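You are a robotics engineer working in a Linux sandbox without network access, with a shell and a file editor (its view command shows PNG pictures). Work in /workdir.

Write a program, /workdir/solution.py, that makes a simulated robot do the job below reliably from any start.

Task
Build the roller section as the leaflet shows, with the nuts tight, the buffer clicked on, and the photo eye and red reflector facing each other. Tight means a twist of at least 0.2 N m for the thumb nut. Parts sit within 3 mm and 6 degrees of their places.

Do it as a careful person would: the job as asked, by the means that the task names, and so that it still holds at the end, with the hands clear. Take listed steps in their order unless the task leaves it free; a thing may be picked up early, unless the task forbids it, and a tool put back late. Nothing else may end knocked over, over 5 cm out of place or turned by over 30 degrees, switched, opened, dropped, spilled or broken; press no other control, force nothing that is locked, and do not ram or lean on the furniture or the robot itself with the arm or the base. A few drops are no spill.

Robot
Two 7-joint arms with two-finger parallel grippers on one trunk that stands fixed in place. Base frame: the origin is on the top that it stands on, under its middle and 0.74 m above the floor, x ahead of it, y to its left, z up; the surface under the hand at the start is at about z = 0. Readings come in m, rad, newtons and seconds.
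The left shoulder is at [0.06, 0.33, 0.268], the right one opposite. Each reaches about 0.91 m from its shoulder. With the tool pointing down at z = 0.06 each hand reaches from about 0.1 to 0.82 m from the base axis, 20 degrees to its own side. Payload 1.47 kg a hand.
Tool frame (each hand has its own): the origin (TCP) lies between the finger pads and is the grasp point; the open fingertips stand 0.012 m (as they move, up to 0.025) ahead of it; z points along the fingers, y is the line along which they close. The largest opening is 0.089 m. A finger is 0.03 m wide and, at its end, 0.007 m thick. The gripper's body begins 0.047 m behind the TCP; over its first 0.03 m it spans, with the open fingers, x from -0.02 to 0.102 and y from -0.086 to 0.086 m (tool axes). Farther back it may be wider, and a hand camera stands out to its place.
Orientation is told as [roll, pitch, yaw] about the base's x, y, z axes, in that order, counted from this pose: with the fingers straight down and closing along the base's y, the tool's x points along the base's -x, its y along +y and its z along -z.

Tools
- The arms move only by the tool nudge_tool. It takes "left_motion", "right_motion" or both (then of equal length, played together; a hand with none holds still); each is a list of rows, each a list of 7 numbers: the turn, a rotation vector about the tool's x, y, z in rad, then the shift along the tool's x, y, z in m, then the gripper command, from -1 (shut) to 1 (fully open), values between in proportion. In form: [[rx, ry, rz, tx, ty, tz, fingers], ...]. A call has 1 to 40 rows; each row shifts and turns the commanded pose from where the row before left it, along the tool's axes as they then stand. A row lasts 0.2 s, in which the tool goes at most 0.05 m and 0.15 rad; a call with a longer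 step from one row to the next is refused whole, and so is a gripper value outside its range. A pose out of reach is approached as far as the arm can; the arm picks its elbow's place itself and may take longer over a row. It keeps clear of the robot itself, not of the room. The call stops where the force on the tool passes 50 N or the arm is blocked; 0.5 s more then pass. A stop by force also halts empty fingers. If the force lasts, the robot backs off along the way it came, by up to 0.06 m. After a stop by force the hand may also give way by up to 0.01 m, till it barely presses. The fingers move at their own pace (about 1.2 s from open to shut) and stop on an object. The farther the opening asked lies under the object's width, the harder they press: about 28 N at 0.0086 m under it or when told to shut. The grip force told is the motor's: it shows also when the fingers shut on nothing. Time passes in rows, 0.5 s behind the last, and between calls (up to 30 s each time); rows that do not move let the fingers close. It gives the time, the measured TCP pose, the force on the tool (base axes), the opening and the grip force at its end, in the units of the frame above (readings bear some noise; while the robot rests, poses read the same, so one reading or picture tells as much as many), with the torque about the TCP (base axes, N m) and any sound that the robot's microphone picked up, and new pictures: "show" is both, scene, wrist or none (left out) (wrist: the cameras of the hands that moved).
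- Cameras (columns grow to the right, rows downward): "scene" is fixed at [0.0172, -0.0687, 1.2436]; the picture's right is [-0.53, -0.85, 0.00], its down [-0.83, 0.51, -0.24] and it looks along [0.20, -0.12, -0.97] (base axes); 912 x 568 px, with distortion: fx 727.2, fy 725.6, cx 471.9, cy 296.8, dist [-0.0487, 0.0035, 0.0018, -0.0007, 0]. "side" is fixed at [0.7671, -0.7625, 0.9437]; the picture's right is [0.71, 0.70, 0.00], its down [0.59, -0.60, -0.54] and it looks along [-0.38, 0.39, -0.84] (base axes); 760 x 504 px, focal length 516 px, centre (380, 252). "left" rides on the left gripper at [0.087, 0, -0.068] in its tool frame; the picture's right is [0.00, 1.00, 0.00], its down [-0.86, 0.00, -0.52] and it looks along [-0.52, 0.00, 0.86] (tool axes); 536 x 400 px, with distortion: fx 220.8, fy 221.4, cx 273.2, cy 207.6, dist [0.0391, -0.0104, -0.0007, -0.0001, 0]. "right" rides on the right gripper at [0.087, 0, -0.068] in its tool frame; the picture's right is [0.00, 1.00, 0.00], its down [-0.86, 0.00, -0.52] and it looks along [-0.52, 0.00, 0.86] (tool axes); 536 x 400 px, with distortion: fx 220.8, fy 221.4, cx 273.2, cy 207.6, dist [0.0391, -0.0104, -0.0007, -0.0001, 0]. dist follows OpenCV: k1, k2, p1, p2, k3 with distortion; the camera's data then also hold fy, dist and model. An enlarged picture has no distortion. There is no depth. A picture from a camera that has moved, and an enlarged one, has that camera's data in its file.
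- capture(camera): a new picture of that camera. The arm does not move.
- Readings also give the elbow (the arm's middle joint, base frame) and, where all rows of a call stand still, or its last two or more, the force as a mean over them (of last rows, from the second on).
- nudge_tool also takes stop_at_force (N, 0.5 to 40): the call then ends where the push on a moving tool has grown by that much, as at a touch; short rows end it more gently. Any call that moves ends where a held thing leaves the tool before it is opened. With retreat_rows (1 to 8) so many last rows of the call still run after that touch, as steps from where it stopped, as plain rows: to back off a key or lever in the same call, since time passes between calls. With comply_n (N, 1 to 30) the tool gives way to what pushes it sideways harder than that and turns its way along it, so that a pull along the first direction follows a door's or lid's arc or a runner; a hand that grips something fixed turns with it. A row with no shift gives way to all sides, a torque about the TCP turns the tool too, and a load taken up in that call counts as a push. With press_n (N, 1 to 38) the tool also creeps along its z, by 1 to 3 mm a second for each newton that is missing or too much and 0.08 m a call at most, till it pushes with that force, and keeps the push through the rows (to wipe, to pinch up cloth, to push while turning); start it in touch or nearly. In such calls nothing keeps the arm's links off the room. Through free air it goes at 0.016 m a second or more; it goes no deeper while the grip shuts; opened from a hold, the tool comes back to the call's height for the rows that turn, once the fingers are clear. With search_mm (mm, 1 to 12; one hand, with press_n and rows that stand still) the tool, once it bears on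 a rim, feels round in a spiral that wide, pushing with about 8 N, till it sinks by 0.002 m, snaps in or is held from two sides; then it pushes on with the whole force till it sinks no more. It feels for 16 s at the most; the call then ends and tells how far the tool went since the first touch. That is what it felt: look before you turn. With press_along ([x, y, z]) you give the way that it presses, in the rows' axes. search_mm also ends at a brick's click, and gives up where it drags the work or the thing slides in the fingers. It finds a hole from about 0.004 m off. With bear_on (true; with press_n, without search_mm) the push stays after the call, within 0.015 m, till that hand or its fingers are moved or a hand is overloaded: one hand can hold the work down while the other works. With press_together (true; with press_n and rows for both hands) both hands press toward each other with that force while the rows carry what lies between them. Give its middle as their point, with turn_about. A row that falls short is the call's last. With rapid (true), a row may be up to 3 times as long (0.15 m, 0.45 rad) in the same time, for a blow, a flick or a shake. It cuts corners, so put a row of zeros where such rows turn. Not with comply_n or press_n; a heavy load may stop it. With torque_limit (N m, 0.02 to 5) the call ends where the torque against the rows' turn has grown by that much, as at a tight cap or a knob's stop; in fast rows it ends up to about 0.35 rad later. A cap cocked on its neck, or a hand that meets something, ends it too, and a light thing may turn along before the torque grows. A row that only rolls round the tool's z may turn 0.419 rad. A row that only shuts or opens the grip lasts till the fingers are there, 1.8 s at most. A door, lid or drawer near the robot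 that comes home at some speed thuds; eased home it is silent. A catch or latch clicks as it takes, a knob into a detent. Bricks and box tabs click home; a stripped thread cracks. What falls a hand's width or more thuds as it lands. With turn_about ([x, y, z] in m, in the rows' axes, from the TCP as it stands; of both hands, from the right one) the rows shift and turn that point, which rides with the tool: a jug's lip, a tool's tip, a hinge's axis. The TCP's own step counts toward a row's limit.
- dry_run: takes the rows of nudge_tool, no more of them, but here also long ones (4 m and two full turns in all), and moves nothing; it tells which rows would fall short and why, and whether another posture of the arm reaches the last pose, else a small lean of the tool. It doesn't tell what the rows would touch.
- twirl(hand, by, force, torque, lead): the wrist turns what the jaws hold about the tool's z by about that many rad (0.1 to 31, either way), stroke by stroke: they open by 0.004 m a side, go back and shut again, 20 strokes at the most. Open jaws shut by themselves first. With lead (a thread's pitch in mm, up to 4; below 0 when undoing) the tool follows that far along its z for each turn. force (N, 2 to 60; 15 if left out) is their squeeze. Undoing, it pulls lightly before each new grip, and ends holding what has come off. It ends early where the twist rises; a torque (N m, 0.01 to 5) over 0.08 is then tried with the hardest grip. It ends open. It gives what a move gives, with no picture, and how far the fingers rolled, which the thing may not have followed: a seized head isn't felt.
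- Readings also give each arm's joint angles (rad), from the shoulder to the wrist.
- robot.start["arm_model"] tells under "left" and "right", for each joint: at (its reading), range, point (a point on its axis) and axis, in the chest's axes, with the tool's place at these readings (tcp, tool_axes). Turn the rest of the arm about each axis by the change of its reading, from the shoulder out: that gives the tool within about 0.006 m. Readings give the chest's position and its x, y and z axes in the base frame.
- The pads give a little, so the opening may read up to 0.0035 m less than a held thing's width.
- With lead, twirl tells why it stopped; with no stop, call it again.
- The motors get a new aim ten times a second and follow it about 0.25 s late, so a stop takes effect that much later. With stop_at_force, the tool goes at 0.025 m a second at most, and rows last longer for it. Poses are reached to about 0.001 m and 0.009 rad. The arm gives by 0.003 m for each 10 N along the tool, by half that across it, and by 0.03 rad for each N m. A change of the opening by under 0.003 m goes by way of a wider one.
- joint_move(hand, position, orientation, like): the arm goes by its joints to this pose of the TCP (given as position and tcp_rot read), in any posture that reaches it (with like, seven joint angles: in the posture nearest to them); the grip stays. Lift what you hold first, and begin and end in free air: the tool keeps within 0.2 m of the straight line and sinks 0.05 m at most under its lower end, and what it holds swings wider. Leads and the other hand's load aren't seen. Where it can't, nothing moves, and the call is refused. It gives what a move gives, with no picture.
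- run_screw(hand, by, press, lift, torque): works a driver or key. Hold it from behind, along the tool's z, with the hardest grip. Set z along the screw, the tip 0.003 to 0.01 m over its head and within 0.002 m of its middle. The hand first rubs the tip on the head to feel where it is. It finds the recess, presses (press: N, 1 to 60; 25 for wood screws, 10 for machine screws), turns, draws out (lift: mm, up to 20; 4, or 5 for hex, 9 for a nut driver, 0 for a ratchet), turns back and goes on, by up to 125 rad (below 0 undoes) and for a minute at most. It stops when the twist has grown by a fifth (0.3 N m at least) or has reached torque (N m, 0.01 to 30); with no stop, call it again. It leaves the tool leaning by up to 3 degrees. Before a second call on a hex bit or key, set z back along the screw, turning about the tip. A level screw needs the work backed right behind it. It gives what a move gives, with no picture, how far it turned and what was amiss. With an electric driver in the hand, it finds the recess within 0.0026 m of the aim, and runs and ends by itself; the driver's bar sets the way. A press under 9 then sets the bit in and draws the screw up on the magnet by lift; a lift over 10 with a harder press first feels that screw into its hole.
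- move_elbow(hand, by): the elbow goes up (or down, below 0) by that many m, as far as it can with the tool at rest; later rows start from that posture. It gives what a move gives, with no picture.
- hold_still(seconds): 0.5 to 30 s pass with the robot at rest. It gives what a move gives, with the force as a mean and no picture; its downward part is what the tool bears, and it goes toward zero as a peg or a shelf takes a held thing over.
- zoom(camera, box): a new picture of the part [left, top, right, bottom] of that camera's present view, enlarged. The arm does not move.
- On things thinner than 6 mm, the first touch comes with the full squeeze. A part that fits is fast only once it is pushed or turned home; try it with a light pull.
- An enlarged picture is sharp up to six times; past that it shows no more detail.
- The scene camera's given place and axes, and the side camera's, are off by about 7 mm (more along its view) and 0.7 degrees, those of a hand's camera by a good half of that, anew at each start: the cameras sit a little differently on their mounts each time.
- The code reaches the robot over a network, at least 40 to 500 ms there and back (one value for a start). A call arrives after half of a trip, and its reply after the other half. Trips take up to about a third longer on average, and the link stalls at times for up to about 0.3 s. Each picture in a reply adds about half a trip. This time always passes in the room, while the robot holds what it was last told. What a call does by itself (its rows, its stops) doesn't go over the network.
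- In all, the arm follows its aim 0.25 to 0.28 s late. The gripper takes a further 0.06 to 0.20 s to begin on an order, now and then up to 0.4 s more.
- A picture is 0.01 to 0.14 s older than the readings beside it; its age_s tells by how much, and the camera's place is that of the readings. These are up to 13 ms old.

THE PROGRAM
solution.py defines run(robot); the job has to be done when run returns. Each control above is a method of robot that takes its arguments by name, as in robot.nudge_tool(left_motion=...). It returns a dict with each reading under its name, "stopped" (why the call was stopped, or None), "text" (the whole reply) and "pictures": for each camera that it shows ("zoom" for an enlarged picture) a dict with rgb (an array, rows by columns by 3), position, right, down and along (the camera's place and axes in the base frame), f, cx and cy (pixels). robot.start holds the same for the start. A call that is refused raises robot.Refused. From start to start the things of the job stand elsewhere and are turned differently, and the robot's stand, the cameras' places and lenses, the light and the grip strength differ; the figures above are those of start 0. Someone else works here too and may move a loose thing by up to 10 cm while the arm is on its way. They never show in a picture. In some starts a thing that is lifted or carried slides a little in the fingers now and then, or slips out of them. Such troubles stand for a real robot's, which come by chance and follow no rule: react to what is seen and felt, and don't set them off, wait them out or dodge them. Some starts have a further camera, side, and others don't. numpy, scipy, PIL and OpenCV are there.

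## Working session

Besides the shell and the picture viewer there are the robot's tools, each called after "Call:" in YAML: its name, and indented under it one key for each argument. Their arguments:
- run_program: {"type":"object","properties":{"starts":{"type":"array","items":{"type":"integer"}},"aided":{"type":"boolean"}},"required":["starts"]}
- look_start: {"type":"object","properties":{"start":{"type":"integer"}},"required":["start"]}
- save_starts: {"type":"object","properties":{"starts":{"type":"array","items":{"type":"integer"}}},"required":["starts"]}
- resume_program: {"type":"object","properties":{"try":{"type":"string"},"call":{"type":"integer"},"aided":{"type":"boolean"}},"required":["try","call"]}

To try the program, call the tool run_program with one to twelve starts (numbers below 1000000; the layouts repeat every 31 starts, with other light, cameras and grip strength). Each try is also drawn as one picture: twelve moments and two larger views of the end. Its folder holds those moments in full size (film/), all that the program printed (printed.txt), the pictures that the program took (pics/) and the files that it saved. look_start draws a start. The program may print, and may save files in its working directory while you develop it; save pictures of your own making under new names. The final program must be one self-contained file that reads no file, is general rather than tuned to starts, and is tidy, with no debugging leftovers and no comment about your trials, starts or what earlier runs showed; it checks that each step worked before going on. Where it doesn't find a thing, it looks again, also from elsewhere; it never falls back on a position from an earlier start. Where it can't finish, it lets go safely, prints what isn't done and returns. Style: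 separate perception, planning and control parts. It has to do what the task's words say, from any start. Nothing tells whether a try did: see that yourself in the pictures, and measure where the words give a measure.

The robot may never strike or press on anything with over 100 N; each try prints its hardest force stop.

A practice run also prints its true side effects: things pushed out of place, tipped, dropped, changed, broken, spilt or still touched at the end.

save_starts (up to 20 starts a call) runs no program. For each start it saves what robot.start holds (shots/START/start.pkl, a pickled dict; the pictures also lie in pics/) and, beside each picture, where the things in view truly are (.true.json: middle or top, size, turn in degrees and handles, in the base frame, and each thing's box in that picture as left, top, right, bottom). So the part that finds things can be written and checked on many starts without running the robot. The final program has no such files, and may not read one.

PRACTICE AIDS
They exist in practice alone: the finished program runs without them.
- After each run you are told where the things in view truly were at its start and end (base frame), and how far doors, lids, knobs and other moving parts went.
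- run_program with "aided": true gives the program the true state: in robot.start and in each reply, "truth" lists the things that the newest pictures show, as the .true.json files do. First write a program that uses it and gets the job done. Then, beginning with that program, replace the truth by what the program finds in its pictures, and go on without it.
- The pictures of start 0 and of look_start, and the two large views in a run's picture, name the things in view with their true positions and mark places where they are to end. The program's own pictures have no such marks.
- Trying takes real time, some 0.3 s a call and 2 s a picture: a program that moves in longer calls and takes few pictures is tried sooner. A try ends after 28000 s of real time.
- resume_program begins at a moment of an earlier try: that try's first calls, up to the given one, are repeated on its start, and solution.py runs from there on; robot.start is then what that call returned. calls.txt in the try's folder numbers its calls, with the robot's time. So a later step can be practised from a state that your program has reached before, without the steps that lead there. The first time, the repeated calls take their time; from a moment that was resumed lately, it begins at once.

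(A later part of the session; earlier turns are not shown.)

```bash
cd /workdir && cat src/00_header.py src/10_geometry.py src/20_kit.py src/25_robot.py
```

```text
"""Builds the roller section of the leaflet with two arms.

The file has five parts: geometry, the kit (what the leaflet shows), perception, planning and control.
Lengths are in metres and angles in radians; a pose is a 4 x 4 matrix in the robot's base frame.
"""
import contextlib
import itertools
from dataclasses import dataclass, field
from functools import cached_property, lru_cache

import cv2
import numpy as np
from scipy.ndimage import maximum_filter
from scipy.spatial import ConvexHull
from scipy.spatial.transform import Rotation

HANDS = ("left", "right")
MM = 0.001


# ======================================================================================================================
# Geometry
# ======================================================================================================================

def pose_of(position=(0.0, 0.0, 0.0), rotation=None):
    pose = np.eye(4)
    pose[:3, 3] = position
    if rotation is not None:
        pose[:3, :3] = rotation
    return pose


def shift(x=0.0, y=0.0, z=0.0):
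    return pose_of((x, y, z))


def turn(x=0.0, y=0.0, z=0.0):
    """The pose that turns by this rotation vector."""
    return pose_of(rotation=cv2.Rodrigues(np.array([x, y, z], float))[0])


def flat_pose(x, y, yaw, z=0.0):
    return shift(x, y, z) @ turn(z=yaw)


def twist(values):
    """The pose for three shifts and a rotation vector."""
    return shift(*values[:3]) @ turn(*values[3:6])


def inverse(pose):
    return pose_of(-pose[:3, :3].T @ pose[:3, 3], pose[:3, :3].T)


def moved(pose, points):
    return np.asarray(points) @ pose[:3, :3].T + pose[:3, 3]


def rotation_vector(pose):
    return Rotation.from_matrix(pose[:3, :3]).as_rotvec()


def gap(a, b):
    """Distance and angle between two poses."""
    return float(np.linalg.norm(a[:3, 3] - b[:3, 3])), float(np.linalg.norm(rotation_vector(inverse(a) @ b)))


def yaw_of(pose):
    return float(np.arctan2(pose[1, 0], pose[0, 0]))


def wrapped(angle, period=2 * np.pi):
    return (angle + period / 2) % period - period / 2


def unit(vectors):
    return vectors / np.maximum(np.linalg.norm(vectors, axis=-1, keepdims=True), 1e-12)


def swinging(direction, goal):
    """The least turn that takes one unit vector to another."""
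    return turn(*unit(np.cross(direction, goal)) * np.arccos(np.clip(direction @ goal, -1.0, 1.0)))


def between(a, b, share):
    """The pose that lies this share of the straight way from a to b."""
    return pose_of(a[:3, 3] + share * (b[:3, 3] - a[:3, 3]), (a @ turn(*share * rotation_vector(inverse(a) @ b)))[:3, :3])


def spaced(a, b, step):
    """Evenly spaced points between a and b, without the ends."""
    count = max(1, round(np.linalg.norm(b - a) / step))
    return a + (np.arange(count)[:, None] + 0.5) / count * (b - a)


class Solid:
    """A convex body. Its tint names the colour it shows; a body that is not drawn gives no edges to look for."""

    def __init__(self, points, tint=None, drawn=True):
        self.points, self.tint, self.drawn = np.asarray(points, float), tint, drawn
        self.hull = ConvexHull(self.points)
        self.planes = self.hull.equations[np.unique(self.hull.equations.round(6), axis=0, return_index=True)[1]]

    def placed(self, pose):
        return Solid(moved(pose, self.points), self.tint, self.drawn)

    def edges(self):
        """Each edge's two ends and the normals of the two faces that meet there."""
        hull = self.hull
        for face, neighbours in enumerate(hull.neighbors):
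            for corner, other in enumerate(neighbours):
                first, second = hull.equations[face, :3], hull.equations[other, :3]
                if other > face and first @ second < 0.9999:
                    a, b = self.points[np.delete(hull.simplices[face], corner)]
                    yield a, b, first, second


def box(xs, ys, zs, tint=None, drawn=True):
    """A box from three ranges in millimetres; a single number is a width about zero."""
    ranges = [(-r / 2, r / 2) if np.isscalar(r) else r for r in (xs, ys, zs)]
    return Solid(np.array(list(itertools.product(*ranges))) * MM, tint, drawn)


def ring(x, y, z, radius, sides=24, phase=0.0):
    """The corners of a level polygon, from millimetres."""
    angles = phase + np.arange(sides) * 2 * np.pi / sides
    return np.column_stack([x + radius * np.cos(angles), y + radius * np.sin(angles), np.full(sides, z)]) * MM


def lathe(x, y, profile, tint=None, sides=24, phase=0.0, drawn=True):
    """An upright convex body from (height, radius) pairs in millimetres."""
    return Solid(np.vstack([ring(x, y, z, radius, sides, phase) for z, radius in profile]), tint, drawn)


class Shape:
    """A rigid thing made of solids and flat outlines, sampled along its edges and over its faces."""

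    def __init__(self, solids, outlines=(), step=2 * MM):
        self.solids = list(solids)
        self.planes = np.vstack([solid.planes for solid in self.solids])
        self.first_planes = np.cumsum([0] + [len(solid.planes) for solid in self.solids[:-1]])
        self.corners = np.vstack([solid.points for solid in self.solids])
        self.low, self.high = self.corners.min(axis=0), self.corners.max(axis=0)
        self.middle, self.radius = (self.low + self.high) / 2, np.linalg.norm(self.high - self.low) / 2
        self._sample_edges(outlines, step)
        self._sample_faces(step)

    def _sample_edges(self, outlines, step):
        lines = [edge for solid in self.solids if solid.drawn for edge in solid.edges()]
        for corners, normal in outlines:
            lines += [(a, b, normal, normal) for a, b in zip(corners, np.roll(corners, -1, axis=0))]
        rows = [np.concatenate([point, unit(b - a), first, second])
                for a, b, first, second in lines for point in spaced(a, b, step)]
        rows = np.array(rows).reshape(-1, 12)
        points, _, first, second = np.split(rows, 4, axis=1)
        outside = self.distance(points + 0.1 * MM * (first + second)) > 0
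        across = 0.1 * MM * (first - second)
        seam = outside & (np.minimum(self.distance(points + across), self.distance(points - across)) < -0.01 * MM)
        buried = self.distance(points) < -0.1 * MM
        self.edge_points, self.tangents, self.first, self.second = np.split(rows[~seam & ~buried], 4, axis=1)
        bend = (self.first * self.second).sum(axis=1)
        self.sharp = (bend < 0.6) | (bend > 0.9999)
        self.edge_weights = np.ones(len(self.sharp))

    def _sample_faces(self, step):
        random = np.random.default_rng(0)
        points, normals, tints = [], [], []
        for solid in self.solids:
            triangles = solid.points[solid.hull.simplices]
            areas = np.linalg.norm(np.cross(triangles[:, 1] - triangles[:, 0], triangles[:, 2] - triangles[:, 0]), axis=1)
            count = int(np.clip(areas.sum() / (2 * step) ** 2, 12, 600))
            chosen = random.choice(len(areas), count, p=areas / areas.sum())
            points.append(np.einsum("nk,nkd->nd", random.dirichlet([1, 1, 1], count), triangles[chosen]))
            normals.append(solid.hull.equations[chosen, :3])
            tints += [solid.tint or ""] * count
        self.face_points, self.face_normals, self.face_tints = np.vstack(points), np.vstack(normals), np.array(tints)

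    @cached_property
    def skin(self):
        """Points spread over the whole surface."""
        points = np.vstack([self.corners, self.edge_points, self.face_points])
        return points[np.unique(np.round(points / (3 * MM)), axis=0, return_index=True)[1]]

    def _heights(self, points):
        return points @ self.planes[:, :3].T + self.planes[:, 3]

    def distance(self, points):
        """A lower bound of the points' distance, below zero inside."""
        return np.maximum.reduceat(self._heights(points), self.first_planes, axis=1).min(axis=1)

    def hides(self, points, eye, margin):
        """Which points lie behind this shape, grown by the margin, as seen from the eye."""
        sight = points - eye
        along = np.clip((sight @ (self.middle - eye)) / (sight * sight).sum(axis=1), 0.0, 1.0)
        near = np.linalg.norm(eye + along[:, None] * sight - self.middle, axis=1) < self.radius + abs(margin)
        hidden = np.zeros(len(points), bool)
        if near.any():
            at_point = self._heights(points[near]) - margin
            rate = self._heights(eye) - margin - at_point
            crossing = -at_point / np.where(np.abs(rate) < 1e-12, 1e-12, rate)
            enter = np.maximum.reduceat(np.where(rate < 0, crossing, 0.0), self.first_planes, axis=1)
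            leave = np.minimum.reduceat(np.where(rate >= 0, crossing, 1.0), self.first_planes, axis=1)
            hidden[near] = (np.maximum(enter, 0.0) < np.minimum(leave, 1.0)).any(axis=1)
        return hidden

# ======================================================================================================================
# The kit: shapes in millimetres, and the places that the leaflet gives them
# ======================================================================================================================

UP = np.array([0.0, 0.0, 1.0])
PLATE_TOP, STUD_TOP, PIN_TOP, POST_TOP = 10, 77, 41, 91
RAIL_MIDDLE, RAIL_SIDE, HOLE_REACH = -16.5, 70, 145
SLOTS = tuple(46 * (k - 2.5) for k in range(6))
STUDS = tuple((RAIL_MIDDLE + end * HOLE_REACH, side * RAIL_SIDE) for end in (-1, 1) for side in (1, -1))
POST_AT, POST_SIDE, PIN_AT, PIN_SIDE = 29.5, 98, 166.5, 25
ARROW = np.array([(-137, -99.5), (-47, -99.5), (-47, -107), (-17, -96.5), (-47, -86), (-47, -93.5), (-137, -93.5)]) * MM
ARROW_OUTLINE = [(np.array([(x, y, 10.3 * MM) for x, y in ARROW]), UP)]
SQUARE = dict(sides=4, phase=np.pi / 4)


def holes(places, radius, half_height, **polygon):
    """The mouths of upright through holes."""
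    return [(ring(x, 0, side * half_height, radius, **polygon), side * UP) for x in places for side in (1, -1)]


def lying(solid):
    """An upright body laid along x."""
    return solid.placed(turn(y=np.pi / 2))


def plate_shape():
    solids = [box(362.4, 223.4, (0, PLATE_TOP), "plain"), box((-137, -25), (-99, -94), (PLATE_TOP, 10.2), "red", False)]
    solids += [lathe(x, y, [(PLATE_TOP, 3), (STUD_TOP - 1, 3), (STUD_TOP, 2)], sides=16) for x, y in STUDS]
    for side in (1, -1):
        solids.append(lathe(PIN_AT, side * PIN_SIDE, [(PLATE_TOP, 3), (PIN_TOP - 5, 3), (PIN_TOP, 1.5)], sides=16))
        solids.append(lathe(POST_AT, side * POST_SIDE, [(PLATE_TOP, 5.66), (POST_TOP - 5, 5.66), (POST_TOP, 2.8)], **SQUARE))
    return Shape(solids, ARROW_OUTLINE, step=4 * MM)


def rail_shape():
    solids = [box(316, 16, (-18, 5), "black")]
    walls = [(-158, 0)] + [(x + side * 4.5, side) for x in SLOTS for side in (-1, 1)] + [(158, 0)]
    for ends in zip(walls[::2], walls[1::2]):
        corners = [(x + side * chamfer, y, z) for x, side in ends for z, chamfer in ((5, 0), (14, 0), (18, 2.6))
                   for y in (-8, 8)]
        solids.append(Solid(np.array(corners) * MM, "black"))
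    return Shape(solids, holes((-HOLE_REACH, HOLE_REACH), 4, 18, sides=12), step=3 * MM)


def roller_shape(tint):
    """A steel roller's sides mirror the table, so they count for less than its ends and its axle."""
    shape = Shape([lying(lathe(0, 0, [(-59.5, 14.5), (-58, 16), (58, 16), (59.5, 14.5)], tint, sides=32)),
                   lying(lathe(0, 0, [(-60, 12.8), (60, 12.8)])),
                   lying(lathe(0, 0, [(-75.6, 3.3), (-74.9, 4), (74.9, 4), (75.6, 3.3)], sides=12))], step=2.5 * MM)
    if tint == "steel":
        shape.edge_weights[np.abs(shape.edge_points[:, 0]) < 57.9 * MM] = 0.25
    return shape


def socketed(*solids):
    """A part that goes onto a post. Its off-centre hole tells its heading, so the hole's edges count for more."""
    shape = Shape(solids, holes((0,), 6.5, 11, **SQUARE), 1.5 * MM)
    shape.edge_weights[np.abs(shape.edge_points[:, :2]).max(axis=1) < 5 * MM] = 4.0
    return shape


def rack_shape():
    solids = [box(290, (y - 6, y + 6), (0, 6), "wood") for y in (-40, 40)]
    solids += [box((x - 4, x + 4), 68, (0, 6), "wood") for x in (-139, 139)]
    solids += [box((46.4 * k - 6, 46.4 * k + 6), (y - 6, y + 6), (6, 18), "wood") for k in range(-3, 4) for y in (-40, 40)]
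    return Shape(solids, step=4 * MM)


BOARD = shift(z=3 * MM) @ turn(y=np.radians(-60))


def leaflet_shape():
    """The board leans back along x from its lower edge, over a flat foot."""
    return Shape([box((0, 300), 420, (-3, 0), "plain").placed(BOARD), box((0, 200), 420, (0, 3))], step=6 * MM)


def spins(count):
    return [turn(z=2 * np.pi * k / count) for k in range(count)]


FLIP = turn(x=np.pi)
ON_SIDE, ON_END = [turn(x=np.pi / 2)], [turn(y=np.pi / 2)]


@dataclass(frozen=True, eq=False)
class Kind:
    """A sort of thing.

    spin: how many turns about its upright axis look alike; flips: whether it is the same upside down;
    fallen: how else it can lie; depth: how far the fingertips reach past its middle; offsets: where along it
    it may be gripped; enough: the share of its outline that has to be in view to know it; clarity: how plainly its
    outline shows in a picture.
    """
    name: str
    count: int
    shape: Shape
    tint: str
    spin: int = 2
    flips: bool = False
    fallen: tuple = ()
    depth: float = 0.0
    offsets: tuple = (0.0,)
    enough: float = 0.6
    clarity: float = 0.92

    @property
    def attitudes(self):
        return np.eye(4), *self.fallen

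    @property
    def symmetries(self):
        return [flip @ spin for flip in (np.eye(4), FLIP)[:1 + self.flips] for spin in spins(self.spin)]


PLATE = Kind("bed plate", 1, plate_shape(), "plain", spin=1, enough=0.3)
LEAFLET = Kind("leaflet", 1, leaflet_shape(), "plain", spin=1, enough=0.2)
RACK = Kind("roller rack", 1, rack_shape(), "wood", enough=0.3, clarity=0.7)
LONG_OFFSETS, ROLLER_OFFSETS = (0.0, 0.023, -0.023, 0.046, -0.046), (0.0, 0.014, -0.014, 0.028, -0.028)
RAIL = Kind("side rail", 2, rail_shape(), "black", fallen=(*ON_SIDE, FLIP), depth=11 * MM, offsets=LONG_OFFSETS)
BAR = Kind("guide bar", 2, Shape([box(316, 16, 18, "yellow")], holes((-HOLE_REACH, HOLE_REACH), 4, 9, sides=12), 3 * MM),
           "yellow", flips=True, fallen=(*ON_SIDE,), depth=1 * MM, offsets=LONG_OFFSETS)
STEEL_ROLLER = Kind("steel roller", 4, roller_shape("steel"), "steel", depth=11 * MM, offsets=ROLLER_OFFSETS, clarity=0.75)
HIGHLIGHT = (box(120, 18, (-4, 16), "shiny"), box(152, 6, 8, "shiny"))
RED_ROLLER = Kind("red roller", 2, roller_shape("red"), "red", depth=11 * MM, offsets=ROLLER_OFFSETS, clarity=0.85)
NUT = Kind("thumb nut", 4, Shape([lathe(0, 0, [(-2, 12.8), (8, 12.8)], "gold"), lathe(0, 0, [(-8, 7.75), (-2, 7.75)], "gold")],
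                                 holes((0,), 3.3, 8, sides=12), 1.5 * MM),
           "gold", spin=12, fallen=(*ON_SIDE, FLIP, turn(x=0.87)), depth=4.5 * MM, clarity=0.8)
STOP = Kind("end stop", 1, Shape([box(84, 14, 62, "blue")], holes((-PIN_SIDE, PIN_SIDE), 4, 31, sides=12)),
            "blue", flips=True, fallen=(*ON_SIDE, *ON_END), offsets=(0.0, 0.015, -0.015))
BUFFER = Kind("buffer", 1, Shape([box(72, 24.4, (3, 10), "black"), box(72, (7.2, 12.2), (-10, 3), "black"),
                                  box(72, (-12.2, -7.2), (-10, 3), "black")], step=1.5 * MM),
              "black", fallen=(*ON_SIDE, *ON_END, FLIP), depth=6 * MM, offsets=(0.0, 0.012, -0.012))
SLEEVE = Kind("post sleeve", 2, Shape([box(19.6, 19.6, 56, "grey")], holes((0,), 6.5, 28, **SQUARE), 1.5 * MM),
              "grey", spin=4, flips=True, fallen=(*ON_SIDE,))
EYE = Kind("photo eye", 1, socketed(box((-9.6, 16.2), 21.8, 22, "orange"), lying(lathe(0, 0, [(16.2, 8), (24.4, 8)], "black"))),
           "orange", spin=1, flips=True, fallen=(*ON_SIDE, *ON_END, turn(y=-np.pi / 2)), depth=7 * MM)
REFLECTOR = Kind("reflector", 1, socketed(box((-9.6, 16), 29.8, 22, "white"), box((16, 18.4), 26, 18, "red")),
                 "white", spin=1, flips=True, fallen=(*ON_SIDE, *ON_END, turn(y=-np.pi / 2)), depth=7 * MM)
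ROLLERS, LONG_PARTS = (RED_ROLLER, STEEL_ROLLER), (RAIL, BAR)
PARTS = (RAIL, BAR, *ROLLERS, STOP, BUFFER, EYE, REFLECTOR, SLEEVE, NUT)
RACK_LEVEL, SLOT_PITCH = 6 * MM, 46.2 * MM
THREAD_LENGTH, THREAD_PITCH, COLLAR = 6 * MM, 1 * MM, 15.5 * MM


def plainest(kind, pose):
    """The same pose of a part, told with as little tilt as its symmetry allows."""
    if kind in ROLLERS:
        return pose @ turn(x=np.arctan2(-pose[2, 1], pose[2, 2]))
    if kind is NUT and abs(pose[2, 2]) < 0.999:
        return pose @ turn(z=np.arctan2(-pose[2, 0], pose[2, 1]))
    return pose @ FLIP if kind.flips and pose[2, 2] < 0 else pose


@dataclass(frozen=True, eq=False)
class Step:
    """A part's place on the plate, and how far above that place it first meets what it goes onto."""
    name: str
    kind: Kind
    place: np.ndarray
    entry: float


def leaflet_steps():
    """The leaflet's steps in their order. The plate's x runs along its arrow, which lies on its side of negative y."""
    def steps(kind, entry, *places):
        return [Step(kind.name + (f" {number}" if len(places) > 1 else ""), kind,
                     flat_pose(x * MM, y * MM, np.radians(yaw), z * MM), entry * MM)
                for number, (x, y, z, yaw) in enumerate(places, 1)]

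    rollers = [Step(f"{kind.name} in slot {number}", kind, flat_pose((RAIL_MIDDLE + slot) * MM, 0, np.pi / 2, 38 * MM), 24 * MM)
               for number, (slot, kind) in enumerate(zip(SLOTS, [STEEL_ROLLER] * 3 + [RED_ROLLER, STEEL_ROLLER, RED_ROLLER]), 1)]
    return (*steps(RAIL, STUD_TOP - PLATE_TOP, (RAIL_MIDDLE, RAIL_SIDE, 28, 0), (RAIL_MIDDLE, -RAIL_SIDE, 28, 0)), *rollers,
            *steps(BAR, STUD_TOP - 46, (RAIL_MIDDLE, RAIL_SIDE, 55, 0), (RAIL_MIDDLE, -RAIL_SIDE, 55, 0)),
            *steps(NUT, STUD_TOP - 64, *((x, y, 72, 0) for x, y in STUDS)),
            *steps(STOP, PIN_TOP - PLATE_TOP, (PIN_AT, 0, 41, 90)), *steps(BUFFER, 12, (PIN_AT, 0, 70.2, 90)),
            *steps(SLEEVE, POST_TOP - PLATE_TOP, (POST_AT, POST_SIDE, 38, 0), (POST_AT, -POST_SIDE, 38, 0)),
            *steps(EYE, POST_TOP - 66, (POST_AT, -POST_SIDE, 77, 90)), *steps(REFLECTOR, POST_TOP - 66, (POST_AT, POST_SIDE, 77, -90)))


STEPS = leaflet_steps()


@lru_cache(maxsize=None)
def assembly_kind(steps):
    """The plate with these steps' parts on it, as one thing."""
    solids = PLATE.shape.solids + [solid.placed(step.place) for step in steps for solid in step.kind.shape.solids]
    return Kind("assembly", 1, Shape(solids, ARROW_OUTLINE, step=4 * MM), "", spin=1, enough=0.1)


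# ======================================================================================================================
# The robot's body
# ======================================================================================================================

WIDEST = 88.9 * MM
FINGERS_DOWN = np.diag([-1.0, 1.0, -1.0, 1.0])
SHOULDERS = {"left": np.array([0.06, 0.33, 0.268]), "right": np.array([0.06, -0.33, 0.268])}
OUTWARD = {"left": 1, "right": -1}
WRIST_BEHIND, WRIST_ASIDE = 0.247, 0.076
FINGER_BOXES = 4
CAMERA_MOUNT = shift(0.087, 0.0, -0.0675) @ turn(y=-0.5434) @ turn(z=np.pi / 2)


def other(hand):
    return HANDS[1 - HANDS.index(hand)]


def tip_reach(opening):
    """How far the fingertips stand ahead of the TCP."""
    return np.sqrt(0.055 ** 2 - (opening / 2 - 0.009) ** 2) - 0.030


@lru_cache(maxsize=None)
def hand_boxes(opening_mm):
    """The hand as boxes, each a lower and an upper corner in the tool's axes: the fingers first, then the rest."""
    half, tip = opening_mm / 2, tip_reach(opening_mm * MM) / MM
    side = [((-15, 15), (half, half + 11), (tip - 38, tip)), ((-15, 15), (half, half + 24), (tip - 52, tip - 38)),
            ((-18, 18), (half, 50 + 0.6 * half), (-50, tip - 52))]
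    sides = [ranges for x, (y0, y1), z in side for ranges in ((x, (y0, y1), z), (x, (-y1, -y0), z))]
    body = [((-27, 27), (-60 - 0.6 * half, 60 + 0.6 * half), (-85, -47)), ((-40, 40), (-54, 54), (-170, -85)),
            ((-58, -34), (-15, 15), (-120, -80)), ((20, 113), (-20, 20), (-104, -62)), ((-46, 46), (-46, 46), (-300, -170))]
    return np.array(sides + body).transpose(0, 2, 1) * MM


@lru_cache(maxsize=None)
def finger_shape(opening_mm):
    """The parts of the hand that its own camera sees."""
    return Shape([box(*corners.T / MM) for corners in hand_boxes(opening_mm)[:7]], step=0.05)


def stand_shape():
    solids = [lathe(0, 0, [(0, 53), (48, 53)], sides=12), lathe(0, 0, [(48, 30), (80, 30)], sides=8),
              box((-110, 76), 60, (78, 100)), lathe(-7, 0, [(100, 20), (700, 20)], sides=8)]
    for x, y, _ in np.array(list(SHOULDERS.values())) / MM:
        solids += [lathe(x, y, [(0, 66), (16, 66)], sides=12), lathe(x, y, [(16, 53), (330, 53)], sides=12)]
    return Shape(solids, step=6 * MM)


STAND = stand_shape()
SHOULDER_SWEEP = Shape([lathe(x / MM, y / MM, [(170, 115), (620, 115)], sides=12) for x, y, _ in SHOULDERS.values()], step=0.01)
```

```bash
cd /workdir && cat src/30_camera.py
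```

```text
# ======================================================================================================================
# Perception: pictures, and how well a shape in a pose explains them
# ======================================================================================================================

BEIGE = np.array([1.03, 1.0, 0.81])
LIKELY, SURE = 0.35, 0.55
BRIGHTEST = 65535


def band(values, low, high, soft):
    return np.clip(np.minimum(values - low, high - values) / soft + 0.5, 0.0, 1.0)


TINTS = {
    "plain": lambda hue, sat, val: band(sat, -1, 0.155, 0.04),
    "steel": lambda hue, sat, val: np.maximum(band(sat, -1, 0.17, 0.04), band(val, 0, 0.55, 0.2) * band(sat, -1, 0.45, 0.1)),
    "shiny": lambda hue, sat, val: band(sat, -1, 0.19, 0.04) * band(val, 0.5, 9, 0.2),
    "grey": lambda hue, sat, val: band(sat, -1, 0.175, 0.04) * band(val, 0.22, 0.9, 0.12),
    "white": lambda hue, sat, val: band(sat, -1, 0.16, 0.04) * band(val, 0.6, 9, 0.2),
    "black": lambda hue, sat, val: band(val, -1, 0.55, 0.12) * band(sat, -1, 0.5, 0.1),
    "red": lambda hue, sat, val: band((hue + 60) % 360, 40, 75, 5) * band(sat, 0.4, 2, 0.15),
    "orange": lambda hue, sat, val: band(hue, 15, 35, 5) * band(sat, 0.48, 2, 0.12),
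    "wood": lambda hue, sat, val: band(hue, 24, 43, 5) * band(sat, 0.3, 0.6, 0.06),
    "gold": lambda hue, sat, val: band(hue, 36, 72, 5) * band(sat + 0.25 * np.clip(val - 1, 0, 1), 0.48, 2, 0.1),
    "yellow": lambda hue, sat, val: band(hue, 46, 68, 5) * band(sat, 0.42, 2, 0.1),
    "blue": lambda hue, sat, val: band(hue, 190, 245, 15) * band(sat, 0.22, 2, 0.1),
    "table": lambda hue, sat, val: band(hue, 42, 60, 5) * band(sat, 0.165, 0.29, 0.03),
}


@dataclass(eq=False)
class Camera:
    """A hand's camera: where it sits on the tool, how its picture is shifted, and how it renders the table's colour."""
    mount: np.ndarray = field(default_factory=CAMERA_MOUNT.copy)
    skew: np.ndarray = field(default_factory=lambda: np.zeros(2))
    table_colour: np.ndarray = field(default_factory=BEIGE.copy)


@dataclass(eq=False)
class Thing:
    """A thing is askew if it does not lie flat on the table, the plate or the rack."""
    kind: Kind
    pose: np.ndarray
    score: float = 1.0
    askew: bool = False


class View:
    """An enlarged picture from a hand's camera, with the tool's pose and opening at that moment."""

    def __init__(self, picture, camera, tool, opening):
        self.rgb, self.camera, self.tool = picture["rgb"], camera, tool
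        self.focal, self.centre = picture["f"], np.array([picture["cx"], picture["cy"]]) - 0.5
        self.fingers = finger_shape(2 * round(opening / MM / 2))
        self.size = np.array(self.rgb.shape[1::-1])
        self._grain = None, None

    @property
    def pose(self):
        return self.tool @ self.camera.mount

    @property
    def eye(self):
        return self.pose[:3, 3]

    def project(self, points):
        local = moved(inverse(self.pose), points)
        return (local[..., :2] / np.maximum(local[..., 2:], 1e-3) + self.camera.skew) * self.focal + self.centre

    def frames(self, pixels, border=3):
        return ((pixels > border) & (pixels < self.size - 1 - border)).all(axis=-1)

    def pixel_size(self, point):
        return max(moved(inverse(self.pose), point)[2], 0.05) / self.focal

    def sees(self, points, blockers=()):
        """Which points are in the picture and not behind the fingers, the robot's stand or the given things."""
        seen = self.frames(self.project(points))
        if not seen.any():
            return seen
        shapes, poses = zip((self.fingers, self.tool), (STAND, np.eye(4)), *((t.kind.shape, t.pose) for t in blockers))
        poses, eye = np.array(poses), self.eye
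        middles = np.einsum("nij,nj->ni", poses[:, :3, :3], [shape.middle for shape in shapes]) + poses[:, :3, 3] - eye
        asides = (middles * middles).sum(axis=1) - (unit(points[seen] - eye) @ middles.T).max(axis=0) ** 2
        for shape, pose, aside in zip(shapes, poses, asides):
            if aside < shape.radius ** 2 and seen.any():
                back = inverse(pose)
                seen[seen] = ~shape.hides(moved(back, points[seen]), moved(back, eye), 0.0)
        return seen

    @cached_property
    def light(self):
        """The picture in proportion to the light, up to BRIGHTEST."""
        return cv2.GaussianBlur((BRIGHTEST * (np.arange(256) / 255) ** 2.2).astype(np.uint16)[self.rgb], (0, 0), 0.6)

    @cached_property
    def directions(self):
        picture = cv2.GaussianBlur(np.log(self.rgb + np.float32(25)), (0, 0), 0.8)
        dx, dy = (cv2.Sobel(picture, cv2.CV_32F, *order, scale=1 / 8) for order in ((1, 0), (0, 1)))
        steps = np.dstack([(dx * dx - dy * dy).mean(axis=2), 2 * (dx * dy).mean(axis=2)])
        return steps / (np.linalg.norm(steps, axis=2, keepdims=True) + 0.02 ** 2)

    def grain(self, blur):
        """The edges as a field of doubled directions, so that a blurred copy still tells an edge's direction."""
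        if self._grain[0] != blur:
            self._grain = blur, cv2.GaussianBlur(self.directions, (0, 0), max(0.8, 0.6 * blur))
        return self._grain[1]

    @cached_property
    def colours(self):
        """Hue in degrees, saturation, and brightness against the table's, with the camera's cast taken out."""
        balanced = cv2.GaussianBlur(self.rgb.astype(np.float32), (0, 0), 1.0) + 1
        balanced *= (BEIGE / self.camera.table_colour).astype(np.float32)
        hue, saturation, value = cv2.split(cv2.cvtColor(balanced, cv2.COLOR_RGB2HSV))
        table = value[(np.abs(hue - 50) < 20) & (np.abs(saturation - 0.21) < 0.05)]
        value /= np.clip(np.percentile(table, 65) if table.size > 5000 else 150, 90, 230)
        return np.array([hue, saturation, value], np.float16)

    def tint(self, name, points=None):
        """How much each pixel, or the pixel of each of these points, looks like this colour, from 0 to 1."""
        colours = self.colours
        if points is not None:
            columns, rows = np.clip(np.round(self.project(points)), 0, self.size - 1).astype(int).T
            colours = colours[:, rows, columns]
        return TINTS[name](*colours.astype(np.float32))


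def sample(image, pixels, border=cv2.BORDER_REPLICATE):
    pixels = np.asarray(pixels, np.float32)
    return cv2.remap(image, pixels.reshape(len(pixels), -1, 2), None, cv2.INTER_LINEAR, borderMode=border).reshape(
        pixels.shape[:-1] + image.shape[2:])


def doubled(normals):
    """Directions in a picture with their angles doubled, so that opposite ones are the same."""
    return np.stack([normals[..., 0] ** 2 - normals[..., 1] ** 2, 2 * normals.prod(axis=-1)], axis=-1)


def balance(camera, views):
    """Takes the most common pale yellowish colour in front of the robot as the table's."""
    spots = np.array(list(itertools.product(np.arange(0.1, 0.55, 0.01), np.arange(-0.45, 0.45, 0.01), [0.0])))
    colours = np.vstack([sample(cv2.blur(view.rgb, (5, 5)), pixels[view.frames(pixels)]) for view in views
                         for pixels in [view.project(spots)] if view.frames(pixels).any()]) + 1.0
    ratios = np.log(colours / colours[:, 1:2])
    ratios = ratios[(colours[:, 1] > 70) & (np.abs(ratios - np.log(BEIGE)).max(axis=1) < 0.25)]
    mode = np.array([np.median(ratios[:, 0]), 0.0, np.percentile(ratios[:, 2], 30)])
    for width in (0.06, 0.04, 0.03, 0.03):
        mode = np.average(ratios, axis=0, weights=np.exp(-0.5 * ((ratios - mode) ** 2).sum(axis=1) / width ** 2) + 1e-12)
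    camera.table_colour = np.exp(mode)


class Outline:
    """The edge points of a shape that one view should show, and where the picture has edges near them."""

    def __init__(self, view, shape, pose, blockers, most):
        self.view = view
        eye = moved(inverse(pose), view.eye)
        sight = eye - shape.edge_points
        first, second = (shape.first * sight).sum(axis=1) > 0, (shape.second * sight).sum(axis=1) > 0
        chosen = np.flatnonzero((first ^ second) | (first & second & shape.sharp))
        chosen = chosen[::max(1, int(view.frames(view.project(moved(pose, shape.edge_points[chosen]))).sum()) // most)]
        chosen = chosen[~shape.hides(shape.edge_points[chosen], eye, -0.2 * MM)]
        weights = np.where((first ^ second)[chosen], 1.0, 0.5) * shape.edge_weights[chosen]
        seen = view.sees(moved(pose, shape.edge_points[chosen]), blockers)
        self.share = weights[seen].sum() / max(weights.sum(), 1.0)
        self.points, self.tangents = shape.edge_points[chosen[seen]], shape.tangents[chosen[seen]]
        self.weights = weights[seen]

    def project(self, pose):
        pixels = self.view.project(moved(pose, self.points))
        along = unit(self.view.project(moved(pose, self.points + 0.5 * MM * self.tangents)) - pixels)
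        return pixels, along[:, ::-1] * (-1, 1)

    def match(self, pose, reach):
        """Looks across each edge, within this distance, for the nearest clear step in the picture."""
        pixels, self.normals = self.project(pose)
        self.pixel = self.view.pixel_size(moved(pose, self.points.mean(axis=0)))
        self.reach = float(np.clip(reach / self.pixel, 2.0, 16.0))
        offsets = np.arange(-np.ceil(self.reach) - 1.5, np.ceil(self.reach) + 1.6, 0.5)
        line = pixels[:, None] + offsets[:, None] * self.normals[:, None]
        sideways = (self.normals[:, ::-1] * (1, -1))[:, None]
        profile = sum(sample(self.view.light, line + side * sideways) / BRIGHTEST for side in (-1.2, 0, 1.2)) / 3
        step = np.sqrt(((profile[:, 4:] - profile[:, :-4]) ** 2).mean(axis=2))
        contrast = step / ((profile[:, 4:] + profile[:, :-4]).mean(axis=2) / 2 + 0.02)
        offsets = offsets[2:-2]
        peaks = (step[:, 1:-1] >= step[:, :-2]) & (step[:, 1:-1] > step[:, 2:])
        clear = peaks * (contrast ** 2 / (contrast ** 2 + 0.12 ** 2))[:, 1:-1]
        best = (clear * np.exp(-(offsets[1:-1] / self.reach) ** 2)).argmax(axis=1)
        rows = np.arange(len(pixels))
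        before, at, after = (step[rows, best + k] for k in range(3))
        found = offsets[best + 1] + np.clip(0.25 * (before - after) / np.minimum(before - 2 * at + after, -1e-9), -0.5, 0.5)
        self.targets = (pixels * self.normals).sum(axis=1) + found
        aligned = (unit(sample(self.view.directions, pixels + found[:, None] * self.normals)) * doubled(self.normals)).sum(axis=1)
        self.clear = clear[rows, best] * np.clip(0.2 + 1.2 * aligned, 0.0, 1.0)

    def equations(self, pose):
        """The misses in pixels, their weights, and their slopes along shifts of the points in the camera's frame."""
        local = moved(inverse(self.view.pose) @ pose, self.points)
        misses = (self.view.project(moved(pose, self.points)) * self.normals).sum(axis=1) - self.targets
        depth = np.maximum(local[:, 2:], 1e-3)
        slopes = np.column_stack([self.normals, -(self.normals * local[:, :2] / depth).sum(axis=1)]) * self.view.focal / depth
        noise = max(0.5, 0.3 * MM / self.pixel, self.reach / 4)
        weights = self.weights * self.clear / (noise ** 2 + misses ** 2) / max(1.0, len(misses) / 40) ** 0.5
        return misses, weights, slopes, local

    def pose_slopes(self, pose, slopes, axes):
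        """The slopes along the thing's shifts and turns about these axes through its origin."""
        slopes = slopes @ self.view.pose[:3, :3].T @ axes
        return np.column_stack([slopes, np.cross(self.points @ pose[:3, :3].T @ axes, slopes)])

    def support(self, pose):
        """The share of the outline that lies on edges of the picture."""
        self.match(pose, 1.2 * MM)
        misses = self.equations(pose)[0]
        near = np.exp(-0.5 * (misses / max(0.9, 0.6 * MM / self.pixel)) ** 2)
        return float(np.average(self.clear * near, weights=self.weights))


def outlines(shape, pose, views, blockers, most=3, points=260):
    """The outlines in those views that show the most of the shape."""
    corners = moved(pose, shape.face_points[::max(1, len(shape.face_points) // 40)])
    framed = sorted(views, key=lambda view: -view.frames(view.project(corners)).mean())
    found = [Outline(view, shape, pose, blockers, points) for view in framed[:most] if view.frames(view.project(corners)).any()]
    return [outline for outline in found if len(outline.points) >= 10 and outline.share > 0.08]


def nudged(pose, values, axes):
    return pose_of(pose[:3, 3] + axes @ values[:3], turn(*axes @ values[3:])[:3, :3] @ pose[:3, :3])


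def resting(distance=10 * MM, angle=0.3):
    """How freely a thing that stands on something level may differ from a guess: three shifts and three turns."""
    return np.array([distance, distance, 1e-6, 1e-6, 1e-6, angle])


def fit(shape, guess, views, blockers=(), freedom=resting(), axes=np.eye(3), reaches=(4, 2.5, 1.5, 1)):
    """The pose near the guess in which the shape's edges best meet the pictures', and its outlines there."""
    values, pose, lines = np.zeros(6), guess, []
    for index, reach in enumerate(reaches):
        if index % 2 == 0:
            lines = outlines(shape, pose, views, blockers)
        for line in lines:
            line.match(pose, reach * MM)
        for _ in range(2):
            matrix, vector = np.eye(6), -values / freedom
            for line in lines:
                misses, weights, slopes, _ = line.equations(pose)
                slopes = line.pose_slopes(pose, slopes, axes) * freedom
                matrix, vector = matrix + slopes.T @ (slopes * weights[:, None]), vector - slopes.T @ (weights * misses)
            values = values + np.linalg.solve(matrix, vector) * freedom
            pose = nudged(guess, values, axes)
    return pose, lines
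```

```bash
cd /workdir && cat src/32_find.py
```

```text
def snap(shape, guess, views, blockers, distance, angle, keep=1, axes=np.eye(3)):
    """The poses in which edges best run along the outline, from a grid of shifts along the first two of the axes
    and turns about the third."""
    step = max(1.2 * MM, distance / 7)
    steps = np.arange(-np.ceil(distance / step), np.ceil(distance / step) + 1) * step
    shifts = np.array(list(itertools.product(steps, steps))) @ axes[:, :2].T
    arm = np.linalg.norm(shape.corners @ guess[:3, :3].T @ axes[:, :2], axis=1).max()
    angles = np.linspace(-angle, angle, 2 * int(np.ceil(angle * arm / (2 * step))) + 1)
    poses, totals, lines, drawn_at = [], [], [], np.inf
    for yaw in angles:
        pose = nudged(guess, np.array([0, 0, 0, 0, 0, yaw]), axes)
        if abs(yaw - drawn_at) > 0.3:
            lines, drawn_at = outlines(shape, pose, views, blockers, 2, 90), yaw
        total = np.zeros(len(shifts))
        for line in lines:
            grain = sample(line.view.grain(round(step / line.view.pixel_size(pose[:3, 3]))),
                           line.view.project(moved(pose, line.points) + shifts[:, None]), cv2.BORDER_CONSTANT)
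            total += (grain * doubled(line.project(pose)[1])).sum(axis=2) @ line.weights
        poses.append(pose)
        totals.append(total / max(sum(line.weights.sum() for line in lines), 1.0))
    totals = np.reshape(totals, (len(angles), len(steps), len(steps)))
    peaks = np.flatnonzero(totals == maximum_filter(totals, 3, mode="nearest"))
    peaks = peaks[np.argsort(-totals.ravel()[peaks])[:keep]]
    return [shift(*shifts[peak % len(shifts)]) @ poses[peak // len(shifts)] for peak in peaks]


def colour_support(shape, pose, views, blockers):
    """How well the faces that the views show have their colours."""
    found = {}
    for view in views:
        eye = moved(inverse(pose), view.eye)
        chosen = np.flatnonzero(((unit(eye - shape.face_points) * shape.face_normals).sum(axis=1) > 0.5) & (shape.face_tints != ""))
        chosen = chosen[::max(1, len(chosen) // 200)]
        chosen = chosen[~shape.hides(shape.face_points[chosen], eye, -0.2 * MM)]
        chosen = chosen[view.sees(moved(pose, shape.face_points[chosen]), blockers)]
        for tint in set(shape.face_tints[chosen]):
            points = moved(pose, shape.face_points[chosen[shape.face_tints[chosen] == tint]])
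            found.setdefault(tint, []).extend(view.tint(tint, points))
    if not found:
        return 0.0
    return float(np.average([np.mean(values) for values in found.values()], weights=[len(v) ** 0.5 for v in found.values()]))


def edge_support(pose, lines):
    """The share of the outlines that lies on edges; the views that show the most and the clearest count the most."""
    if not lines:
        return 0.0
    supports = np.array([line.support(pose) for line in lines])
    return float(np.average(supports, weights=np.array([line.share for line in lines]) ** 2 * (supports + 0.2)))


def judged(kind, pose, lines, blockers):
    """The thing in this pose, scored from 0 to 1 by its edges, its colours and how much of it is seen."""
    colours = colour_support(kind.shape, pose, [line.view for line in lines], blockers) if kind.tint else 1.0
    seen = sum(line.share for line in lines) / kind.enough
    return Thing(kind, pose, edge_support(pose, lines) / kind.clarity * min(1.0, colours / 0.75) * min(1.0, seen))


def surest(things):
    return max(things, key=lambda thing: thing.score)


def refined(kind, guess, views, blockers, distance=6 * MM, angle=0.06, keep=1):
    """The best of the resting poses round a guess."""
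    return surest(judged(kind, *fit(kind.shape, pose, views, blockers, reaches=(2.5, 1.5, 1)), blockers)
                  for pose in snap(kind.shape, guess, views, blockers, distance, angle, keep))


class Map:
    """A grid on a level plane, onto which pictures are thrown."""

    def __init__(self, low, high, cell=3 * MM):
        self.low, self.high, self.cell = np.array(low), np.array(high), cell
        self.size = tuple(int(n) for n in (self.high - self.low) / cell)

    def around(self, point, distance):
        """The part of the map near a point."""
        point = np.clip(point[:2], self.low, self.high)
        return Map(np.maximum(self.low, point - distance), np.minimum(self.high, point + distance), self.cell)

    def cells(self, points):
        """The row and the column of each point's cell."""
        cells = np.clip(np.round((points[..., :2] - self.low) / self.cell), 0, np.array(self.size) - 1).astype(int)
        return cells[..., 1], cells[..., 0]

    def relief(self, things):
        """How high the things reach over each cell. Studs and posts are too thin to count."""
        spots = self.low + self.cell * np.indices(self.size[::-1])[::-1].reshape(2, -1).T
        heights = np.zeros(len(spots), np.float32)
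        for solid in (solid.placed(thing.pose) for thing in things for solid in thing.kind.shape.solids):
            near = ((spots > solid.points[:, :2].min(axis=0)) & (spots < solid.points[:, :2].max(axis=0))).all(axis=1)
            rise, room = solid.planes[:, 2], -(spots[near] @ solid.planes[:, :2].T + solid.planes[:, 3])
            top = np.where(rise >= 0, room / np.maximum(rise, 1e-9), np.inf).min(axis=1)
            bottom = np.where(rise < 0, room / np.minimum(rise, -1e-9), -np.inf).max(axis=1)
            heights[near] = np.maximum(heights[near], np.where(top >= bottom, top, 0.0))
        return cv2.erode(heights.reshape(self.size[::-1]), np.ones((3, 3), np.uint8))

    def evidence(self, views, known, tint, heights):
        """From -1 where the views don't show the colour to 1 where they do at all of these heights; 0 where they show
        nothing but the known things."""
        totals = np.zeros((len(heights), *self.size[::-1]), np.float32)
        weights = np.full_like(totals, 0.05)
        for view in views:
            mask = unexplained(view, known)
            shown = (2 * view.tint(tint) - 1) * mask
            lens = np.column_stack([np.eye(3)[:, :2] * view.focal, [*(view.centre + view.camera.skew * view.focal), 1]])
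            for height, total, weight in zip(heights, totals, weights):
                plane = np.array([[self.cell, 0, self.low[0]], [0, self.cell, self.low[1]], [0, 0, height], [0, 0, 1]])
                warp = dict(M=lens @ inverse(view.pose)[:3] @ plane, dsize=self.size, flags=cv2.INTER_LINEAR | cv2.WARP_INVERSE_MAP)
                total += cv2.warpPerspective(shown, **warp)
                weight += cv2.warpPerspective(mask, **warp)
        return (totals / weights).min(axis=0)

    def free_space(self, points):
        """How far each cell is from the nearest of the points, as seen from above."""
        cells = np.round((points[:, :2] - self.low) / self.cell).astype(int)
        cells = cells[((cells >= 0) & (cells < self.size)).all(axis=1)]
        empty = np.ones(self.size[::-1], np.uint8)
        empty[cells[:, 1], cells[:, 0]] = 0
        empty = cv2.morphologyEx(empty, cv2.MORPH_OPEN, np.ones((11, 11), np.uint8))
        return cv2.distanceTransform(empty, cv2.DIST_L2, 5) * np.float32(self.cell)

    def stencil(self, polygons, yaw):
        """Positive over the turned polygons and negative just round them."""
        half = int(max(np.linalg.norm(polygon, axis=1).max() for polygon in polygons) / self.cell) + 5
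        inside = np.zeros((2 * half + 1, 2 * half + 1), np.uint8)
        for polygon in polygons:
            corners = (polygon @ turn(z=yaw)[:2, :2].T / self.cell + half) * 16
            cv2.fillConvexPoly(inside, cv2.convexHull(corners.astype(np.int32)), 1, shift=4)
        around = cv2.dilate(inside, np.ones((7, 7), np.uint8)) - cv2.dilate(inside, np.ones((3, 3), np.uint8))
        return (inside / inside.sum() - around / around.sum()).astype(np.float32) / 2

    def matches(self, evidence, polygons, period):
        """Yields places and turns at which the polygons fit the evidence, the best first."""
        arm = max(np.linalg.norm(polygon, axis=1).max() for polygon in polygons)
        yaws = np.linspace(0, period, int(np.ceil(period * arm / (3 * self.cell))), endpoint=False)
        best, best_yaw = np.zeros_like(evidence), np.zeros_like(evidence)
        for yaw in yaws:
            response = cv2.filter2D(evidence, -1, self.stencil(polygons, yaw), borderType=cv2.BORDER_CONSTANT)
            best_yaw[response > best] = yaw
            best = np.maximum(best, response)
        while best.max() > 0.18:
            row, column = np.unravel_index(best.argmax(), best.shape)
            cv2.circle(best, (int(column), int(row)), int(max(4, min(0.25 * arm, 0.02) / self.cell)), 0.0, -1)
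            yield flat_pose(*(self.low + self.cell * np.array([column, row])), best_yaw[row, column])


WITHIN_REACH = Map((-0.1, -0.95), (0.85, 0.95))


def cover(image, view, solids, pose, value):
    """Paints over what these solids take up in a view."""
    for solid in solids:
        corners = moved(pose, solid.points)
        if (moved(inverse(view.pose), corners)[:, 2] > 0.01).any():
            cv2.fillConvexPoly(image, cv2.convexHull(np.clip(view.project(corners), -2e4, 2e4).astype(np.int32)), value)


def unexplained(view, things):
    """1 where a picture shows neither the robot nor one of these things."""
    mask = np.ones(view.size[::-1], np.float32)
    for shape, pose in [(view.fingers, view.tool), (STAND, np.eye(4))] + [(t.kind.shape, t.pose) for t in things]:
        cover(mask, view, shape.solids, pose, 0.0)
    return mask


def laid(kind, attitude, level=0.0):
    """The pose of a part that rests in this attitude on a level above the origin."""
    return shift(z=level - moved(attitude, kind.shape.corners)[:, 2].min()) @ attitude


def ground_levels(kind, position, known):
    """The levels on which a part might rest at this position."""
    levels = [0.0, RACK_LEVEL] if kind in ROLLERS and not any(thing.kind is RACK for thing in known) else [0.0]
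    for thing in known:
        local, shape = moved(inverse(thing.pose), position)[:2], thing.kind.shape
        if (local > shape.low[:2]).all() and (local < shape.high[:2]).all():
            if thing.kind is PLATE:
                levels = [PLATE_TOP * MM]
            elif thing.kind is RACK and kind in ROLLERS:
                levels = [RACK_LEVEL]
    return levels


def grounded(kind, seed, attitude, views, known, distance, angle, keep=1):
    """The best pose near a spot of the map for a part that rests there in this attitude."""
    thing = surest(refined(kind, seed @ laid(kind, attitude, level), views, known, distance, angle, keep)
                   for level in ground_levels(kind, seed[:3, 3], known))
    return best_of_lookalikes(thing, views, known) if thing.score > 0.15 else thing


def best_of_lookalikes(thing, views, blockers):
    """A slotted thing looks much the same one slot further on, and a cube of a part when turned, so these are tried too."""
    kind, middle = thing.kind, moved(thing.pose, thing.kind.shape.middle)
    if kind in (RAIL, RACK):
        poses = [thing.pose @ shift(way * SLOT_PITCH) for way in (1, -1)]
    elif kind in (EYE, REFLECTOR):
        poses = [shift(*middle) @ spin @ shift(*-middle) @ thing.pose for spin in spins(4)[1:]]
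    else:
        return thing
    best = surest([thing] + [refined(kind, pose, views, blockers, 4 * MM, 0.0) for pose in poses])
    return best_of_lookalikes(best, views, blockers) if best is not thing and kind in (RAIL, RACK) else best


def spot_under(pose):
    return flat_pose(*pose[:2, 3], yaw_of(pose))


def find_parts(kind, views, known, count, area, attitudes=(np.eye(4),)):
    """Up to this many parts of a kind that are not among the known things, the surest first."""
    opaque = [thing for thing in known if thing.kind is not RACK]
    rivals = [thing for thing in known if thing.kind not in (RACK, PLATE)] if kind is not RACK else []
    found = []
    for attitude in attitudes:
        tint, solids = ("shiny", HIGHLIGHT) if kind is STEEL_ROLLER else (kind.tint, kind.shape.solids)
        tinted = [moved(laid(kind, attitude), solid.points) for solid in solids if solid.tint == tint]
        low, high = np.percentile(np.vstack(tinted)[:, 2], [0, 100])
        evidence = area.evidence(views, opaque, tint, [low + share * (high - low) for share in (0.4, 0.8)])
        period = 2 * np.pi / (kind.spin if abs(attitude[2, 2]) > 0.9 else 1)
        if kind.shape.radius > 0.035:
            turning = min(0.25, 0.018 / kind.shape.radius), 3 if kind is STEEL_ROLLER else 1
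        else:
            turning = (0.0, 1) if period < 1 else (period / 2, 4)
        seeds = list(itertools.islice(area.matches(evidence, [points[:, :2] for points in tinted], period), 3 * count + 3))
        sure = []
        while seeds and len(sure) < count:
            seed = seeds.pop(0)
            if any(overlap(Thing(kind, seed @ laid(kind, attitude)), thing) for thing in sure):
                continue
            thing = grounded(kind, seed, attitude, views, known + sure, 10 * MM, *turning)
            if thing.score > LIKELY and not any(overlap(thing, rival) for rival in rivals + sure):
                if kind in ROLLERS and not any(overlap(thing, earlier) for earlier in found):
                    seeds += [spot_under(thing.pose) @ shift(y=way * SLOT_PITCH) for way in (1, -1)]
                found.append(thing)
                sure += [thing] if thing.score > SURE else []
    return distinct(found)[:count]


def distinct(things):
    """The things without those that are only less sure guesses at another, the surest first."""
    chosen = []
    for thing in sorted(things, key=lambda thing: -thing.score):
        if not any(overlap(thing, better) for better in chosen):
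            chosen.append(thing)
    return chosen


def overlap(first, second):
    """Whether two things would take up the same room."""
    if np.linalg.norm(first.pose[:3, 3] - second.pose[:3, 3]) > 2 * (first.kind.shape.radius + second.kind.shape.radius):
        return False
    shape = first.kind.shape
    inner = moved(inverse(second.pose) @ first.pose, shape.face_points - 2.5 * MM * shape.face_normals)
    return bool((second.kind.shape.distance(inner) < 0).mean() > 0.04)


def find_plate(views):
    """The plate, found by its grey face and then, either way round, by its outline in the views that show it best."""
    area = Map(WITHIN_REACH.low, WITHIN_REACH.high, 6 * MM)
    evidence = area.evidence(views, [], "plain", [PLATE_TOP * MM])
    best = Thing(PLATE, np.eye(4), 0.0)
    for seed in itertools.islice(area.matches(evidence, [PLATE.shape.solids[0].points[:, :2]], np.pi), 8):
        for guess in (seed, seed @ turn(z=np.pi)):
            for line in outlines(PLATE.shape, guess, views, [], 2):
                if line.share > 0.3:
                    best = surest([best, refined(PLATE, guess, [line.view], [], 25 * MM, 0.1)])
        if best.score > SURE:
            break
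    return best if best.score > LIKELY else None


def find_table(views):
    """The table top: it ends at the first long straight edge on either side of the robot."""
    limits = []
    for side in (-1, 1):
        ys = side * np.arange(0.40, WITHIN_REACH.high[1], 0.004)
        points = np.array([[(x, y, 0.0) for x in np.arange(-0.05, 0.75, 0.01)] for y in ys])
        total, count = np.zeros(points.shape[:2]), np.zeros(points.shape[:2])
        for view in views:
            pixels = view.project(points)
            along = unit(view.project(points + (MM, 0, 0)) - pixels)
            agreement = -(sample(view.grain(3), pixels) * doubled(along)).sum(axis=-1)
            total, count = total + view.frames(pixels) * agreement, count + view.frames(pixels)
        support = (total / np.maximum(count, 1)).sum(axis=1) / np.maximum((count > 0).sum(axis=1), 40)
        edges = ys[support > max(0.42, 0.7 * support.max())]
        limits.append(edges[0] if len(edges) else ys[-1])
    return Map((WITHIN_REACH.low[0], limits[0]), (WITHIN_REACH.high[0], limits[1]))


def find_leaflet(views, plate, table):
    """The leaflet, found by the patch of the table that its foot covers. It faces the robot."""
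    area = Map((0.25, table.low[1]), (1.0, table.high[1]), 6 * MM)
    covered = -area.evidence(views, [plate], "table", [0.0])
    foot = LEAFLET.shape.solids[1].points[:, :2]
    for seed in area.matches(covered, [foot - foot.mean(axis=0)], np.pi):
        guess = flat_pose(*seed[:2, 3], wrapped(yaw_of(seed), np.pi)) @ shift(*-foot.mean(axis=0))
        if abs(yaw_of(guess)) < 0.8 and not overlap(plate, Thing(LEAFLET, guess)):
            return surest([Thing(LEAFLET, guess, LIKELY), refined(LEAFLET, guess, views, [plate], 14 * MM, 0.05)])
    return None


def calibrate(things, views, loose=False):
    """Adjusts the cameras' mounts and the resting things' poses together, so that all views agree.

    With loose, the mounts may be far off, and each view first finds the things for itself."""
    cameras = list(dict.fromkeys(view.camera for view in views))
    first_thing = 8 * len(cameras)
    freedom = np.concatenate([[5 * MM] * 3 + [0.008] * 3 + [0.006] * 2] * len(cameras) + [resting(20 * MM)] * len(things))
    values = np.zeros(len(freedom))
    for camera, own in zip(cameras, values[:first_thing].reshape(-1, 8)):
        error = inverse(CAMERA_MOUNT) @ camera.mount
        own[:] = [*error[:3, 3], *rotation_vector(error), *camera.skew]
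    for round_index, reach in enumerate((3, 2.5, 1.5, 1)):
        lines = []
        for index, thing in enumerate(things):
            shape, others = thing.kind.shape, [t for t in things if t is not thing]
            for line in outlines(shape, thing.pose, views, others, len(views)):
                pose = thing.pose
                if loose and round_index == 0:
                    pose = snap(shape, pose, [line.view], others, 20 * MM, 0.04)[0]
                    pose = fit(shape, pose, [line.view], others, np.array([0.01, 0.01, 0.006, 0.01, 0.01, 0.02]))[0]
                    if line.share < 0.25 or line.support(pose) < 0.5:
                        continue
                line.match(pose, reach * MM)
                lines.append((index, line))
        for _ in range(6 if round_index == 0 else 2):
            matrix, vector = np.eye(len(values)), -values / freedom
            for index, line in lines:
                misses, weights, slopes, local = line.equations(things[index].pose)
                columns = np.r_[8 * cameras.index(line.view.camera) + np.arange(8), first_thing + 6 * index + np.arange(6)]
                slopes = np.column_stack([-slopes, -np.cross(local, slopes), line.normals * line.view.focal,
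                                          line.pose_slopes(things[index].pose, slopes, np.eye(3))]) * freedom[columns]
                matrix[np.ix_(columns, columns)] += slopes.T @ (slopes * weights[:, None])
                vector[columns] -= slopes.T @ (weights * misses)
            step = np.linalg.solve(matrix, vector) * freedom
            values[:first_thing] += step[:first_thing]
            for camera, own in zip(cameras, values[:first_thing].reshape(-1, 8)):
                camera.mount, camera.skew = CAMERA_MOUNT @ twist(own), own[6:].copy()
            for thing, own in zip(things, step[first_thing:].reshape(-1, 6)):
                thing.pose = nudged(thing.pose, own, np.eye(3))
```

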